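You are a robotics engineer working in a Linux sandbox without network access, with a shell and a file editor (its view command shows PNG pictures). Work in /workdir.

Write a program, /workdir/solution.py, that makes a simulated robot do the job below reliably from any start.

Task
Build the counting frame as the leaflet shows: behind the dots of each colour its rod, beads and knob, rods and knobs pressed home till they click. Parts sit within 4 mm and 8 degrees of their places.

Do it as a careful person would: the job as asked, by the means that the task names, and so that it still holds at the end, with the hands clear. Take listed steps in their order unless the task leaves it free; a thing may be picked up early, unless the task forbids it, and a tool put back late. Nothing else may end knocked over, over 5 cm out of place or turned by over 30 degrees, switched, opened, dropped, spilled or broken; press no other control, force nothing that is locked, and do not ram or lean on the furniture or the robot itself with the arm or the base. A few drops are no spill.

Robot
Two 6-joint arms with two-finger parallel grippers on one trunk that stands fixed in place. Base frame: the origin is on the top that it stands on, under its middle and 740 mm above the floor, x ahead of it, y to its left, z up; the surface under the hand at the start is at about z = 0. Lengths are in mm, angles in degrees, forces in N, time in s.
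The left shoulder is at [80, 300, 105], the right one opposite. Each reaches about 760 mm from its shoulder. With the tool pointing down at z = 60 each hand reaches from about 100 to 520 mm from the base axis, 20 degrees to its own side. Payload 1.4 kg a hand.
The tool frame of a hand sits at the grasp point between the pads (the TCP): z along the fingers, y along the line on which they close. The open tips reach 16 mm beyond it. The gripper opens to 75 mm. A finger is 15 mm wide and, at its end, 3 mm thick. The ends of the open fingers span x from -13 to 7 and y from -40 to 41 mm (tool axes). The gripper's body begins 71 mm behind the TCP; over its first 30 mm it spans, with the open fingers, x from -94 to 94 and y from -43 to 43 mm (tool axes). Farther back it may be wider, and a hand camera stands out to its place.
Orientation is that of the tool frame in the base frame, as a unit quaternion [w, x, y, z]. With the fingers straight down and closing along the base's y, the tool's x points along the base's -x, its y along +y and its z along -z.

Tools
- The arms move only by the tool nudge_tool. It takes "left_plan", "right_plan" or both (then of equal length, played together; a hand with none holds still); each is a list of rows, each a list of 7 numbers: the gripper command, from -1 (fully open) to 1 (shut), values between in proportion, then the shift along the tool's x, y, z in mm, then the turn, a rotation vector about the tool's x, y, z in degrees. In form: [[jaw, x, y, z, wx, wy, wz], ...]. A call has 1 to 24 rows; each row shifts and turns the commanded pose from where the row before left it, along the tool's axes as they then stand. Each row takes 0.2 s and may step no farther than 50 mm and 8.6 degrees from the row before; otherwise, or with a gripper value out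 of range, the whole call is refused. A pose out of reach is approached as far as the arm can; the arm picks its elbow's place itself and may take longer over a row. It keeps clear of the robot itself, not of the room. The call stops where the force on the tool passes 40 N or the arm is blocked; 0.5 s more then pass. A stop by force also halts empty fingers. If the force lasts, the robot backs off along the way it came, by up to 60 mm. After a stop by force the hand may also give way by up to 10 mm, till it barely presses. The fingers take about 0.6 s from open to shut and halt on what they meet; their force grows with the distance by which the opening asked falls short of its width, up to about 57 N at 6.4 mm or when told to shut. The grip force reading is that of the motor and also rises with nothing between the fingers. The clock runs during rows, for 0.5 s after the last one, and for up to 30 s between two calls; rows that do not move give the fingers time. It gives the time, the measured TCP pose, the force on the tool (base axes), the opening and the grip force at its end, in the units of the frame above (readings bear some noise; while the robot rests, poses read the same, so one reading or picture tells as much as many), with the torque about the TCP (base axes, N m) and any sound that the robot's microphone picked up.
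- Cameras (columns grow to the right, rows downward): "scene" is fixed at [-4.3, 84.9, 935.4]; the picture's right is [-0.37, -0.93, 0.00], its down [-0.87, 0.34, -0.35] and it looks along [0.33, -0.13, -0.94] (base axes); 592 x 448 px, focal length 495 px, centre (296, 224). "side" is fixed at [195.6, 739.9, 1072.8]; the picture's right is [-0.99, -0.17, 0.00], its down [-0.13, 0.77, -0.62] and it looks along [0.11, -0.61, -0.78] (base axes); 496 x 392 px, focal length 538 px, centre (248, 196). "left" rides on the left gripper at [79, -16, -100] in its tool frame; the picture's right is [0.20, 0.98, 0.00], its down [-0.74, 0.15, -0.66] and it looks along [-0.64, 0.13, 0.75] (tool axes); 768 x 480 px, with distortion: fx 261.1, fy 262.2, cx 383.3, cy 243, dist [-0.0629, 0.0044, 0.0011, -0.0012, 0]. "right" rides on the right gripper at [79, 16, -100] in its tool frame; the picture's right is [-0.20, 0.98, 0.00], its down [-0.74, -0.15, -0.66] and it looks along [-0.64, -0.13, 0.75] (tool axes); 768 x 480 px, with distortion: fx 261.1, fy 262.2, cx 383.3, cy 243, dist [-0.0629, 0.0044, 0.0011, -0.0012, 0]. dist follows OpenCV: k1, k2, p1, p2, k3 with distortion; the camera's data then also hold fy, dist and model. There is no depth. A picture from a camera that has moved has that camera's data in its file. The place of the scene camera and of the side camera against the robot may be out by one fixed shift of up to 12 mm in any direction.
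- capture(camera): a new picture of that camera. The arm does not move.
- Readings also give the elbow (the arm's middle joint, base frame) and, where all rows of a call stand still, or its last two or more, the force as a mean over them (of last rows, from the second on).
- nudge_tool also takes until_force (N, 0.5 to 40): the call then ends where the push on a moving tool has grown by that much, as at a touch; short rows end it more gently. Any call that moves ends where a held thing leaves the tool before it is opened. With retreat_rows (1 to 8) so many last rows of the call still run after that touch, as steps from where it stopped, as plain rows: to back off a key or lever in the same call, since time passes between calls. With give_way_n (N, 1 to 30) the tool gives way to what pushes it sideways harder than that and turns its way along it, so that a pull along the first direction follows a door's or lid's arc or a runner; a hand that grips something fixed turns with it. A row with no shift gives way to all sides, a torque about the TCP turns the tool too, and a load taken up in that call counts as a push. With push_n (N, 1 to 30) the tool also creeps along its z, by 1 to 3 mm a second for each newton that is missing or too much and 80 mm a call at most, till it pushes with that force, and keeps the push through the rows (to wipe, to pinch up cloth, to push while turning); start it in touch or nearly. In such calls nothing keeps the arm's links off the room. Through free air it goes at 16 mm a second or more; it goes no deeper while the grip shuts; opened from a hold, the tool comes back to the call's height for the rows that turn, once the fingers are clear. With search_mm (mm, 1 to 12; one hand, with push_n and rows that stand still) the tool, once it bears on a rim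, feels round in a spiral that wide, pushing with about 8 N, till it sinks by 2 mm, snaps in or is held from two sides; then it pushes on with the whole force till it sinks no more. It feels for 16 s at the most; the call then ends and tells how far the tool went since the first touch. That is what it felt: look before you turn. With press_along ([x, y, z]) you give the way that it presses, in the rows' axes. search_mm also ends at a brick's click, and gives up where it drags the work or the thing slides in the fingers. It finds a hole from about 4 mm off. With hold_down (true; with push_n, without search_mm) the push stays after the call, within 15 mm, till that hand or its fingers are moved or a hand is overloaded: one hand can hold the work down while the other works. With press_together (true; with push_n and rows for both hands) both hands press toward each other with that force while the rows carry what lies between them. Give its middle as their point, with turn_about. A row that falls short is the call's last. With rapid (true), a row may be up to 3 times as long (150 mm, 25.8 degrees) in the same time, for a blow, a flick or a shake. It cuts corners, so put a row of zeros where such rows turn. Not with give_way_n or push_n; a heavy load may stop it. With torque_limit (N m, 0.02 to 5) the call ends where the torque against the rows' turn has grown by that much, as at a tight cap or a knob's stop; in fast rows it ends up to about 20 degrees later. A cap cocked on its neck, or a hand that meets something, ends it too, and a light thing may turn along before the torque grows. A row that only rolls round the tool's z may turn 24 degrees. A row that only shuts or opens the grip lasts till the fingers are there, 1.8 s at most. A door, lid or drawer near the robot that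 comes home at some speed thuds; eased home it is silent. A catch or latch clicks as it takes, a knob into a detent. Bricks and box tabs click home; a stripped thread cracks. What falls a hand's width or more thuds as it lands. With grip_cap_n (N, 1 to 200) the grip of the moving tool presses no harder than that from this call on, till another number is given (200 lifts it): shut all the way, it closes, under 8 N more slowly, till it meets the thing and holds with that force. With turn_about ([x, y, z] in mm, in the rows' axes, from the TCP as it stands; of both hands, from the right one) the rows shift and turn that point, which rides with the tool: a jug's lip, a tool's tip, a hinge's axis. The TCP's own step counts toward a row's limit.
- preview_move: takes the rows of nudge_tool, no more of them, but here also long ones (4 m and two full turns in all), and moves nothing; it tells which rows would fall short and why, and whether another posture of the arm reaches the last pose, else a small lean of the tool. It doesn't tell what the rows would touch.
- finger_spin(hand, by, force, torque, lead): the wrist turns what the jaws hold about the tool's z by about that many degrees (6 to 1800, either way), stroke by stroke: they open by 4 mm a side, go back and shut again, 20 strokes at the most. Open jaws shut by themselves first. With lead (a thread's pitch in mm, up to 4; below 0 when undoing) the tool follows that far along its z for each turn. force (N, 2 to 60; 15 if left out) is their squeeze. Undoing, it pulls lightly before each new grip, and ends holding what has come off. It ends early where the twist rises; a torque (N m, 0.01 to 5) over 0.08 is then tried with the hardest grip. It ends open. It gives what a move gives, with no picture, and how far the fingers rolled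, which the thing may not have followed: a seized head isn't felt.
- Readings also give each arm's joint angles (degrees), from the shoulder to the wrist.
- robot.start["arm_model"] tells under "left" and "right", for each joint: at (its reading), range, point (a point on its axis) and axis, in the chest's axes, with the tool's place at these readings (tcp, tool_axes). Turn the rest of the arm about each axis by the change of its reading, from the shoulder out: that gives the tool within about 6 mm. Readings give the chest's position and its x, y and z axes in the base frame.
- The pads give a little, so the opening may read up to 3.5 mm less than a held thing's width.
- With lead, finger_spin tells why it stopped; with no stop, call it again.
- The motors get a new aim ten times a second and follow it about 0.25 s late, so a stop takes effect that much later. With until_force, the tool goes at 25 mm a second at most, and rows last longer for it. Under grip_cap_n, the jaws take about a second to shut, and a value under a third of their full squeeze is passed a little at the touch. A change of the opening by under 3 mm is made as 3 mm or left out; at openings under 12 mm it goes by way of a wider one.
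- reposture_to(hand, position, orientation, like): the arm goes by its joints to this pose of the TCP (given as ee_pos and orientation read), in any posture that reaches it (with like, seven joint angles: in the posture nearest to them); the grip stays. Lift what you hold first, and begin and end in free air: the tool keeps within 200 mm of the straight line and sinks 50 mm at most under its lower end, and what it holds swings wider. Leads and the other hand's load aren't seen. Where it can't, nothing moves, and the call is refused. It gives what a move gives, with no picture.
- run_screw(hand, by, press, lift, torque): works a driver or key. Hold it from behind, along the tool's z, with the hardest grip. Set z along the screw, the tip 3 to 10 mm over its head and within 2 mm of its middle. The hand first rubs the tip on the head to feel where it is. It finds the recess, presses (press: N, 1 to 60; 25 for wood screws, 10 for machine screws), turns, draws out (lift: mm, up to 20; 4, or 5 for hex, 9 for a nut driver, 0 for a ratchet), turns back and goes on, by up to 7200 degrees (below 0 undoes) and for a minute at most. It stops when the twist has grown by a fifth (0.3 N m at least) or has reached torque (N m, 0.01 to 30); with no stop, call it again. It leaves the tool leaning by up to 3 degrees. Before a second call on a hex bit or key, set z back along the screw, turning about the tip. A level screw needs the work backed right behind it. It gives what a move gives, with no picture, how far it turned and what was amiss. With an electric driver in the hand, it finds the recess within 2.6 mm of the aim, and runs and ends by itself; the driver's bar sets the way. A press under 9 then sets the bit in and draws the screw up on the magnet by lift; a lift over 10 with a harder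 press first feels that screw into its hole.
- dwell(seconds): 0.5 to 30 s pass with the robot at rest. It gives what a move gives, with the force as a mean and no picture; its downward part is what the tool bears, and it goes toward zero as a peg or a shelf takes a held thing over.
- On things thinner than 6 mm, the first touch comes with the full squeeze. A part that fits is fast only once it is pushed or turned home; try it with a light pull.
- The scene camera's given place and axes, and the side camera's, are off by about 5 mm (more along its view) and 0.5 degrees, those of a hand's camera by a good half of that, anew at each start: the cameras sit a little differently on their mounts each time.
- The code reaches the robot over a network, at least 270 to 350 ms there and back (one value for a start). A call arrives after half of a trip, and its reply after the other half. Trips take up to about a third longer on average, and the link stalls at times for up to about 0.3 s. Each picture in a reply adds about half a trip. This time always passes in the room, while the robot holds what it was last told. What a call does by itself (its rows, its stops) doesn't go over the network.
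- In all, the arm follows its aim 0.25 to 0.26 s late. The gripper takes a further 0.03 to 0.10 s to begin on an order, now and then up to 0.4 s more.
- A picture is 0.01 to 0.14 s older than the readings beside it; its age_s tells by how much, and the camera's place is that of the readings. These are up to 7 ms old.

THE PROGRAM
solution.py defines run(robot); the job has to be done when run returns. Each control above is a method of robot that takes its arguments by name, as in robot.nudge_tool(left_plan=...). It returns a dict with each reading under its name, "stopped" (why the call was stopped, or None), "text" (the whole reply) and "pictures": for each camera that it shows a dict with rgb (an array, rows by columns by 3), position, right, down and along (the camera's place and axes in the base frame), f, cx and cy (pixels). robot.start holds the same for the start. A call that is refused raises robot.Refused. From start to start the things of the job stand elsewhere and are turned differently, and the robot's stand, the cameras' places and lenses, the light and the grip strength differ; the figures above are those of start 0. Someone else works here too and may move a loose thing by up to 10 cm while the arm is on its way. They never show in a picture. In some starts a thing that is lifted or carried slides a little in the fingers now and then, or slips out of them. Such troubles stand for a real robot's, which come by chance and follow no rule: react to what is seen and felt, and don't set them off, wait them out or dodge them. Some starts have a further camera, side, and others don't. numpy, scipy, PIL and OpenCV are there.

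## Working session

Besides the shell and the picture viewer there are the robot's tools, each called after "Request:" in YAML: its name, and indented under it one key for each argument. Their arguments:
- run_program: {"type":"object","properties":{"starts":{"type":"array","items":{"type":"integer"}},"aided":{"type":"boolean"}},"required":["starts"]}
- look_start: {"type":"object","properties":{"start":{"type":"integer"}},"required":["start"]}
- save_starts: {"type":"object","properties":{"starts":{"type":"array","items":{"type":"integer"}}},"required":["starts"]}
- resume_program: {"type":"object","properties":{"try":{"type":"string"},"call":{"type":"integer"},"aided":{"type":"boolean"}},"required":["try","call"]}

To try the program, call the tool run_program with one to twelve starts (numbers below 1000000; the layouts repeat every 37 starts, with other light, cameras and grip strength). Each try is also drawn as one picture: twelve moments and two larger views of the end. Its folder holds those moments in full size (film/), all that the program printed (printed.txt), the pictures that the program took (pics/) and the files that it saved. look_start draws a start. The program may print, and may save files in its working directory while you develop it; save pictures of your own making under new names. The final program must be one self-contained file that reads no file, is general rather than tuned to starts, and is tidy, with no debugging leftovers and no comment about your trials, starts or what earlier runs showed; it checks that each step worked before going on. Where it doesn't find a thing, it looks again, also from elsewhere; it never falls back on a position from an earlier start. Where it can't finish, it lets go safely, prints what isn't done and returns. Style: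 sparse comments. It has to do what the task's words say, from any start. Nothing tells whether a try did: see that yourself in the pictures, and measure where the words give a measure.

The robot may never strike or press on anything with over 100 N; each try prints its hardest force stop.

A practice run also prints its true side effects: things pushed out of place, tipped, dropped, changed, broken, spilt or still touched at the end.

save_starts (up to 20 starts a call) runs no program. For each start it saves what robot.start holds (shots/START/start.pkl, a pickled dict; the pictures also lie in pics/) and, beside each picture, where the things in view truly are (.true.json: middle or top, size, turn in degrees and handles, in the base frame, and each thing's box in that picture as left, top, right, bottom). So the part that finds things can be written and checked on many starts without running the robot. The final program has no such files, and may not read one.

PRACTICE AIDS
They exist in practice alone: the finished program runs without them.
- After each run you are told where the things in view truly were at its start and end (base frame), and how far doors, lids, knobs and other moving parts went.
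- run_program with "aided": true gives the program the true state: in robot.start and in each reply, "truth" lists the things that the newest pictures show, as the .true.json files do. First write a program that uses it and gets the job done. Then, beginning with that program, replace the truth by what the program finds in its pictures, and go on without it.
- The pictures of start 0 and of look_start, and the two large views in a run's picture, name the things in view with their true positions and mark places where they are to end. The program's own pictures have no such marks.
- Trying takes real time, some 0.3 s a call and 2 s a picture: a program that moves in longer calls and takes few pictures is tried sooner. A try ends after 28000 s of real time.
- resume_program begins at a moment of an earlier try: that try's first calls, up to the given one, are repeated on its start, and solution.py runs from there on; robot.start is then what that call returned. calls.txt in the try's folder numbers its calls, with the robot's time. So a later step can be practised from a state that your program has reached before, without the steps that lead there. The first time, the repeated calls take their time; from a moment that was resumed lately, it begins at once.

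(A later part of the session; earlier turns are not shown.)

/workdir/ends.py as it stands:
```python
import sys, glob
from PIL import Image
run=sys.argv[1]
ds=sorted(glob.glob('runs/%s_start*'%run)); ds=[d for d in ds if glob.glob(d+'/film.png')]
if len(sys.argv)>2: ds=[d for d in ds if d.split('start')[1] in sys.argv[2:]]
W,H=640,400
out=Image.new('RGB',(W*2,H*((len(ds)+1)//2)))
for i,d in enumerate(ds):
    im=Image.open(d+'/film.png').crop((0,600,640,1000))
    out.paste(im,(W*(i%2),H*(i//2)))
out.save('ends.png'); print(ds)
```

Request:
run_program:
  starts: [64,65,66,67,68,69,70,71]

```text
start 64: the program ran to its end; ended at 1516 s after 614 calls; force stops 0; side effects: none; picture: runs/061_start64/film.png
truly, at the start (base frame, mm): counting frame base middle [304.0, -192.0, 18.0], turned 177.0 degrees; red dough bead middle [286.0, 153.0, 22.0], turned 94.0 degrees; yellow dough bead middle [247.0, -358.0, 22.0], turned 138.0 degrees; yellow dough bead middle [140.0, 141.0, 22.0], turned -78.0 degrees; green dough bead middle [214.0, 144.0, 22.0], turned -172.0 degrees; green dough bead middle [361.0, 156.0, 22.0], turned -31.0 degrees; green dough bead middle [253.0, -437.0, 22.0], turned 107.0 degrees; blue dough bead middle [142.0, 58.0, 22.0], turned -125.0 degrees; blue dough bead middle [220.0, 61.0, 22.0], turned 16.0 degrees; blue dough bead middle [364.0, 75.0, 22.0], turned 157.0 degrees; blue dough bead middle [291.0, 70.0, 22.0], turned -62.0 degrees; red rod middle [461.0, -417.0, 43.0], turned -89.0 degrees; red knob middle [324.0, -436.0, 20.0], turned -89.0 degrees; yellow rod middle [459.0, -321.0, 60.0], turned -89.0 degrees; yellow knob middle [390.0, -355.0, 20.0], turned -89.0 degrees; green rod middle [462.0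, -465.0, 77.0], turned -89.0 degrees
truly, at the end (base frame, mm): counting frame base middle [304.0, -192.0, 18.0], turned 177.0 degrees; red dough bead middle [408.0, -204.0, 53.0], turned 21.0 degrees; yellow dough bead middle [338.0, -201.0, 53.0], turned -163.0 degrees; yellow dough bead middle [338.0, -201.0, 87.0], turned -58.0 degrees; green dough bead middle [268.0, -197.0, 53.0], turned 147.0 degrees; green dough bead middle [269.0, -197.0, 121.0], turned -91.0 degrees; green dough bead middle [270.0, -197.0, 87.0], turned 164.0 degrees; blue dough bead middle [199.0, -193.0, 155.0], turned -85.0 degrees; blue dough bead middle [199.0, -194.0, 121.0], turned -20.0 degrees; blue dough bead middle [200.0, -192.0, 87.0], turned 132.0 degrees; blue dough bead middle [199.0, -194.0, 53.0], turned -96.0 degrees; red rod middle [409.0, -204.0, 52.0], turned -49.0 degrees; red knob middle [409.0, -204.0, 89.0], turned -49.0 degrees; yellow rod middle [339.0, -201.0, 69.0], turned -58.0 degrees; yellow knob middle [339.0, -201.0, 123.0], turned -60.0 degrees; green rod middle [269.0, -197.0, 86.0], turned -49.0 degrees
The counting frame is built.

start 65: the program ran to its end; ended at 1709 s after 680 calls; force stops 0; side effects: none; picture: runs/061_start65/film.png
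truly, at the start (base frame, mm): counting frame base middle [291.0, -181.0, 18.0], turned -165.0 degrees; red dough bead middle [282.0, 126.0, 22.0], turned 88.0 degrees; yellow dough bead middle [206.0, -397.0, 22.0], turned 130.0 degrees; yellow dough bead middle [135.0, 131.0, 22.0], turned -84.0 degrees; green dough bead middle [209.0, 125.0, 22.0], turned -178.0 degrees; green dough bead middle [357.0, 121.0, 22.0], turned -37.0 degrees; green dough bead middle [201.0, -475.0, 22.0], turned 99.0 degrees; blue dough bead middle [128.0, 48.0, 22.0], turned -131.0 degrees; blue dough bead middle [206.0, 42.0, 22.0], turned 10.0 degrees; blue dough bead middle [350.0, 39.0, 22.0], turned 151.0 degrees; blue dough bead middle [277.0, 44.0, 22.0], turned -68.0 degrees; red rod middle [410.0, -485.0, 43.0], turned -97.0 degrees; red knob middle [272.0, -485.0, 20.0], turned -97.0 degrees; yellow rod middle [422.0, -390.0, 60.0], turned -97.0 degrees; yellow knob middle [348.0, -413.0, 20.0], turned -97.0 degrees; green rod middle [405.0, -533.0, 77.0], turned -97.0 degrees
truly, at the end (base frame, mm): counting frame base middle [291.0, -181.0, 18.0], turned -165.0 degrees; red dough bead middle [394.0, -160.0, 53.0], turned -4.0 degrees; yellow dough bead middle [326.0, -179.0, 53.0], turned 170.0 degrees; yellow dough bead middle [326.0, -179.0, 87.0], turned -34.0 degrees; green dough bead middle [259.0, -196.0, 87.0], turned 92.0 degrees; green dough bead middle [259.0, -197.0, 121.0], turned -46.0 degrees; green dough bead middle [260.0, -198.0, 53.0], turned 134.0 degrees; blue dough bead middle [190.0, -215.0, 155.0], turned 80.0 degrees; blue dough bead middle [190.0, -216.0, 53.0], turned -46.0 degrees; blue dough bead middle [192.0, -215.0, 87.0], turned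 117.0 degrees; blue dough bead middle [191.0, -215.0, 121.0], turned -115.0 degrees; red rod middle [394.0, -160.0, 52.0], turned -67.0 degrees; red knob middle [394.0, -160.0, 89.0], turned -16.0 degrees; yellow rod middle [326.0, -179.0, 69.0], turned -35.0 degrees; yellow knob middle [326.0, -179.0, 123.0], turned -37.0 degrees; green rod middle [259.0, -197.0, 86.0], turned 60.0 degrees
Trying again: the blue bead is not where it was
The counting frame is built.

start 66: the program ran to its end; ended at 1969 s after 755 calls; force stops 0; side effects: none; picture: runs/061_start66/film.png
truly, at the start (base frame, mm): counting frame base middle [396.0, -29.0, 18.0], turned 99.0 degrees; red dough bead middle [415.0, 289.0, 22.0], turned 90.0 degrees; yellow dough bead middle [253.0, -265.0, 22.0], turned 136.0 degrees; yellow dough bead middle [268.0, 287.0, 22.0], turned -82.0 degrees; green dough bead middle [342.0, 285.0, 22.0], turned -176.0 degrees; green dough bead middle [490.0, 286.0, 22.0], turned -35.0 degrees; green dough bead middle [256.0, -344.0, 22.0], turned 105.0 degrees; blue dough bead middle [264.0, 204.0, 22.0], turned -129.0 degrees; blue dough bead middle [343.0, 202.0, 22.0], turned 12.0 degrees; blue dough bead middle [487.0, 205.0, 22.0], turned 153.0 degrees; blue dough bead middle [413.0, 206.0, 22.0], turned -66.0 degrees; red rod middle [465.0, -334.0, 43.0], turned -91.0 degrees; red knob middle [327.0, -347.0, 20.0], turned -91.0 degrees; yellow rod middle [467.0, -238.0, 60.0], turned -91.0 degrees; yellow knob middle [396.0, -268.0, 20.0], turned -91.0 degrees; green rod middle [464.0, -382.0, 77.0], turned -91.0 degrees
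truly, at the end (base frame, mm): counting frame base middle [396.0, -29.0, 18.0], turned 99.0 degrees; red dough bead middle [406.0, -135.0, 53.0], turned 1.0 degrees; yellow dough bead middle [394.0, -65.0, 53.0], turned 156.0 degrees; yellow dough bead middle [394.0, -64.0, 87.0], turned -173.0 degrees; green dough bead middle [385.0, 4.0, 87.0], turned 133.0 degrees; green dough bead middle [384.0, 5.0, 53.0], turned -92.0 degrees; green dough bead middle [384.0, 5.0, 121.0], turned -149.0 degrees; blue dough bead middle [374.0, 74.0, 155.0], turned -159.0 degrees; blue dough bead middle [373.0, 75.0, 53.0], turned -11.0 degrees; blue dough bead middle [374.0, 74.0, 87.0], turned 125.0 degrees; blue dough bead middle [374.0, 74.0, 121.0], turned -94.0 degrees; red knob middle [405.0, -134.0, 89.0], turned -50.0 degrees; yellow knob middle [394.0, -64.0, 123.0], turned -11.0 degrees; green knob middle [384.0, 5.0, 157.0], turned -62.0 degrees; blue knob middle [373.0, 74.0, 191.0], turned -72.0 degrees; red dropper stem middle [464.0, 413.0, 56.0], turned -90.0 degrees
Trying again: the yellow bead does not go on its rod
Trying again: the blue knob is not where it was
The counting frame is built.

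start 67: the program ran to its end; ended at 1631 s after 650 calls; force stops 0; side effects: none; picture: runs/061_start67/film.png
truly, at the start (base frame, mm): counting frame base middle [252.0, -143.0, 18.0], turned -91.0 degrees; red dough bead middle [315.0, 166.0, 22.0], turned 91.0 degrees; yellow dough bead middle [220.0, -374.0, 22.0], turned 138.0 degrees; yellow dough bead middle [168.0, 162.0, 22.0], turned -81.0 degrees; green dough bead middle [242.0, 161.0, 22.0], turned -175.0 degrees; green dough bead middle [390.0, 164.0, 22.0], turned -34.0 degrees; green dough bead middle [226.0, -452.0, 22.0], turned 107.0 degrees; blue dough bead middle [165.0, 79.0, 22.0], turned -128.0 degrees; blue dough bead middle [244.0, 78.0, 22.0], turned 13.0 degrees; blue dough bead middle [388.0, 83.0, 22.0], turned 154.0 degrees; blue dough bead middle [314.0, 83.0, 22.0], turned -65.0 degrees; red rod middle [434.0, -432.0, 43.0], turned -89.0 degrees; red knob middle [297.0, -452.0, 20.0], turned -89.0 degrees; yellow rod middle [432.0, -336.0, 60.0], turned -89.0 degrees; yellow knob middle [362.0, -370.0, 20.0], turned -89.0 degrees; green rod middle [435.0, -480.0, 77.0], turned -89.0 degrees
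truly, at the end (base frame, mm): counting frame base middle [252.0, -143.0, 18.0], turned -91.0 degrees; red dough bead middle [260.0, -37.0, 53.0], turned 41.0 degrees; yellow dough bead middle [260.0, -108.0, 53.0], turned 168.0 degrees; yellow dough bead middle [260.0, -108.0, 87.0], turned -160.0 degrees; green dough bead middle [258.0, -177.0, 53.0], turned 155.0 degrees; green dough bead middle [258.0, -179.0, 121.0], turned -85.0 degrees; green dough bead middle [258.0, -178.0, 87.0], turned -142.0 degrees; blue dough bead middle [257.0, -248.0, 155.0], turned -125.0 degrees; blue dough bead middle [256.0, -249.0, 53.0], turned -38.0 degrees; blue dough bead middle [257.0, -248.0, 121.0], turned 123.0 degrees; blue dough bead middle [258.0, -248.0, 87.0], turned -104.0 degrees; red rod middle [260.0, -38.0, 52.0], turned -19.0 degrees; red knob middle [260.0, -38.0, 89.0], turned -50.0 degrees; yellow rod middle [259.0, -108.0, 69.0], turned -38.0 degrees; yellow knob middle [259.0, -108.0, 123.0], turned -38.0 degrees; green rod middle [258.0, -178.0, 86.0], turned -30.0 degrees
The counting frame is built.

start 68: the program ran to its end; ended at 1547 s after 617 calls; force stops 0; side effects: none; picture: runs/061_start68/film.png
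truly, at the start (base frame, mm): counting frame base middle [291.0, -203.0, 18.0], turned -154.0 degrees; red dough bead middle [409.0, 73.0, 22.0], turned 90.0 degrees; yellow dough bead middle [164.0, -412.0, 22.0], turned 131.0 degrees; yellow dough bead middle [263.0, 70.0, 22.0], turned -82.0 degrees; green dough bead middle [336.0, 69.0, 22.0], turned -176.0 degrees; green dough bead middle [484.0, 72.0, 22.0], turned -35.0 degrees; green dough bead middle [159.0, -491.0, 22.0], turned 100.0 degrees; blue dough bead middle [259.0, -12.0, 22.0], turned -129.0 degrees; blue dough bead middle [338.0, -14.0, 22.0], turned 12.0 degrees; blue dough bead middle [482.0, -10.0, 22.0], turned 153.0 degrees; blue dough bead middle [408.0, -9.0, 22.0], turned -66.0 degrees; red rod middle [368.0, -499.0, 43.0], turned -96.0 degrees; red knob middle [230.0, -500.0, 20.0], turned -96.0 degrees; yellow rod middle [379.0, -404.0, 60.0], turned -96.0 degrees; yellow knob middle [306.0, -428.0, 20.0], turned -96.0 degrees; green rod middle [363.0, -547.0, 77.0], turned -96.0 degrees
truly, at the end (base frame, mm): counting frame base middle [291.0, -203.0, 18.0], turned -154.0 degrees; red dough bead middle [388.0, -164.0, 53.0], turned 23.0 degrees; yellow dough bead middle [326.0, -194.0, 53.0], turned 140.0 degrees; yellow dough bead middle [326.0, -194.0, 87.0], turned -71.0 degrees; green dough bead middle [264.0, -224.0, 87.0], turned 166.0 degrees; green dough bead middle [262.0, -224.0, 121.0], turned -33.0 degrees; green dough bead middle [262.0, -224.0, 53.0], turned 145.0 degrees; blue dough bead middle [199.0, -254.0, 155.0], turned -149.0 degrees; blue dough bead middle [198.0, -255.0, 87.0], turned -39.0 degrees; blue dough bead middle [200.0, -255.0, 121.0],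 turned 125.0 degrees; blue dough bead middle [200.0, -254.0, 53.0], turned -104.0 degrees; red rod middle [389.0, -163.0, 52.0], turned -55.0 degrees; red knob middle [389.0, -163.0, 89.0], turned -26.0 degrees; yellow rod middle [326.0, -194.0, 69.0], turned -67.0 degrees; yellow knob middle [326.0, -194.0, 123.0], turned -56.0 degrees; green rod middle [262.0, -224.0, 86.0], turned -46.0 degrees
The counting frame is built.

start 69: the program ran to its end; ended at 1651 s after 697 calls; force stops 0; side effects: none; picture: runs/061_start69/film.png
truly, at the start (base frame, mm): counting frame base middle [311.0, -21.0, 18.0], turned 168.0 degrees; red dough bead middle [368.0, 225.0, 22.0], turned 90.0 degrees; yellow dough bead middle [213.0, -265.0, 22.0], turned 149.0 degrees; yellow dough bead middle [221.0, 225.0, 22.0], turned -82.0 degrees; green dough bead middle [295.0, 222.0, 22.0], turned -176.0 degrees; green dough bead middle [443.0, 222.0, 22.0], turned -35.0 degrees; green dough bead middle [234.0, -341.0, 22.0], turned 118.0 degrees; blue dough bead middle [217.0, 142.0, 22.0], turned -129.0 degrees; blue dough bead middle [295.0, 139.0, 22.0], turned 12.0 degrees; blue dough bead middle [439.0, 141.0, 22.0], turned 153.0 degrees; blue dough bead middle [365.0, 142.0, 22.0], turned -66.0 degrees; red rod middle [434.0, -282.0, 43.0], turned -78.0 degrees; red knob middle [304.0, -327.0, 20.0], turned -78.0 degrees; yellow rod middle [414.0, -188.0, 60.0], turned -78.0 degrees; yellow knob middle [352.0, -234.0, 20.0], turned -78.0 degrees; green rod middle [445.0, -327.0, 77.0], turned -78.0 degrees
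truly, at the end (base frame, mm): counting frame base middle [311.0, -21.0, 18.0], turned 168.0 degrees; red dough bead middle [412.0, -48.0, 53.0], turned 50.0 degrees; yellow dough bead middle [343.0, -35.0, 53.0], turned -175.0 degrees; yellow dough bead middle [345.0, -35.0, 87.0], turned -118.0 degrees; green dough bead middle [275.0, -21.0, 53.0], turned 163.0 degrees; green dough bead middle [276.0, -21.0, 87.0], turned -126.0 degrees; green dough bead middle [277.0, -21.0, 121.0], turned -180.0 degrees; blue dough bead middle [207.0, -7.0, 155.0], turned 165.0 degrees; blue dough bead middle [208.0, -8.0, 87.0], turned -16.0 degrees; blue dough bead middle [207.0, -6.0, 53.0], turned 108.0 degrees; blue dough bead middle [207.0, -6.0, 121.0], turned -99.0 degrees; red rod middle [413.0, -49.0, 52.0], turned -18.0 degrees; red knob middle [413.0, -49.0, 89.0], turned -28.0 degrees; yellow rod middle [344.0, -35.0, 69.0], turned -18.0 degrees; yellow knob middle [344.0, -35.0, 123.0], turned -47.0 degrees; green rod middle [276.0, -21.0, 86.0], turned 2.0 degrees
The counting frame is built.

start 70: the program ran to its end; ended at 1576 s after 638 calls; force stops 0; side effects: none; picture: runs/061_start70/film.png
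truly, at the start (base frame, mm): counting frame base middle [302.0, -231.0, 18.0], turned -103.0 degrees; red dough bead middle [306.0, 91.0, 22.0], turned 92.0 degrees; yellow dough bead middle [115.0, -479.0, 22.0], turned 135.0 degrees; yellow dough bead middle [160.0, 83.0, 22.0], turned -80.0 degrees; green dough bead middle [234.0, 83.0, 22.0], turned -174.0 degrees; green dough bead middle [381.0, 91.0, 22.0], turned -33.0 degrees; green dough bead middle [116.0, -558.0, 22.0], turned 104.0 degrees; blue dough bead middle [159.0, 0.0, 22.0], turned -127.0 degrees; blue dough bead middle [237.0, 1.0, 22.0], turned 14.0 degrees; blue dough bead middle [381.0, 10.0, 22.0], turned 155.0 degrees; blue dough bead middle [308.0, 8.0, 22.0], turned -64.0 degrees; red rod middle [325.0, -552.0, 43.0], turned -92.0 degrees; red knob middle [187.0, -562.0, 20.0], turned -92.0 degrees; yellow rod middle [329.0, -456.0, 60.0], turned -92.0 degrees; yellow knob middle [258.0, -485.0, 20.0], turned -92.0 degrees; green rod middle [323.0, -600.0, 77.0], turned -92.0 degrees
truly, at the end (base frame, mm): counting frame base middle [302.0, -231.0, 18.0], turned -103.0 degrees; red dough bead middle [332.0, -131.0, 53.0], turned 130.0 degrees; yellow dough bead middle [317.0, -198.0, 53.0], turned -155.0 degrees; yellow dough bead middle [317.0, -198.0, 87.0], turned -48.0 degrees; green dough bead middle [301.0, -266.0, 53.0], turned 149.0 degrees; green dough bead middle [301.0, -266.0, 87.0], turned 6.0 degrees; green dough bead middle [301.0, -266.0, 121.0], turned -133.0 degrees; blue dough bead middle [285.0, -335.0, 155.0], turned 66.0 degrees; blue dough bead middle [285.0, -334.0, 53.0], turned -46.0 degrees; blue dough bead middle [285.0, -334.0, 121.0], turned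 127.0 degrees; blue dough bead middle [286.0, -335.0, 87.0], turned -110.0 degrees; red rod middle [333.0, -130.0, 52.0], turned 6.0 degrees; red knob middle [333.0, -130.0, 89.0], turned 7.0 degrees; yellow rod middle [317.0, -198.0, 69.0], turned -31.0 degrees; yellow knob middle [317.0, -198.0, 123.0], turned -42.0 degrees; green rod middle [301.0, -266.0, 86.0], turned -52.0 degrees
The counting frame is built.

start 71: the program ran to its end; ended at 1845 s after 721 calls; force stops 0; side effects: none; picture: runs/061_start71/film.png
truly, at the start (base frame, mm): counting frame base middle [214.0, -143.0, 18.0], turned -19.0 degrees; red dough bead middle [294.0, 162.0, 22.0], turned 105.0 degrees; yellow dough bead middle [186.0, -354.0, 22.0], turned 144.0 degrees; yellow dough bead middle [153.0, 123.0, 22.0], turned -67.0 degrees; green dough bead middle [225.0, 140.0, 22.0], turned -161.0 degrees; green dough bead middle [367.0, 179.0, 22.0], turned -20.0 degrees; green dough bead middle [200.0, -432.0, 22.0], turned 113.0 degrees; blue dough bead middle [170.0, 42.0, 22.0], turned -114.0 degrees; blue dough bead middle [246.0, 60.0, 22.0], turned 27.0 degrees; blue dough bead middle [385.0, 99.0, 22.0], turned 168.0 degrees; blue dough bead middle [313.0, 82.0, 22.0], turned -51.0 degrees; red rod middle [405.0, -390.0, 43.0], turned -83.0 degrees; red knob middle [272.0, -424.0, 20.0], turned -83.0 degrees; yellow rod middle [393.0, -295.0, 60.0], turned -83.0 degrees; yellow knob middle [328.0, -336.0, 20.0], turned -83.0 degrees; green rod middle [412.0, -438.0, 77.0], turned -83.0 degrees
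truly, at the end (base frame, mm): counting frame base middle [214.0, -143.0, 18.0], turned -19.0 degrees; red dough bead middle [117.0, -102.0, 53.0], turned 27.0 degrees; yellow dough bead middle [184.0, -125.0, 87.0], turned -66.0 degrees; yellow dough bead middle [183.0, -124.0, 53.0], turned -6.0 degrees; green dough bead middle [250.0, -147.0, 53.0], turned -163.0 degrees; green dough bead middle [250.0, -147.0, 121.0], turned -137.0 degrees; green dough bead middle [249.0, -148.0, 87.0], turned -119.0 degrees; blue dough bead middle [315.0, -170.0, 155.0], turned -79.0 degrees; blue dough bead middle [315.0, -171.0, 87.0], turned -4.0 degrees; blue dough bead middle [316.0, -170.0, 53.0], turned 138.0 degrees; blue dough bead middle [315.0, -170.0, 121.0], turned -63.0 degrees; red rod middle [117.0, -102.0, 52.0], turned -3.0 degrees; red knob middle [117.0, -102.0, 89.0], turned 18.0 degrees; yellow rod middle [183.0, -125.0, 69.0], turned 38.0 degrees; yellow knob middle [183.0, -125.0, 123.0], turned -32.0 degrees; green rod middle [249.0, -147.0, 86.0], turned 7.0 degrees
Trying again: the left arm was stopped: stopped in row 12 (left hand): the held thing left the tool; the commanded pose is now the measured one
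Trying again: the right arm was stopped: stopped in row 10 (right hand): the held thing left the tool; the commanded pose is now the measured one
The counting frame is built.
```

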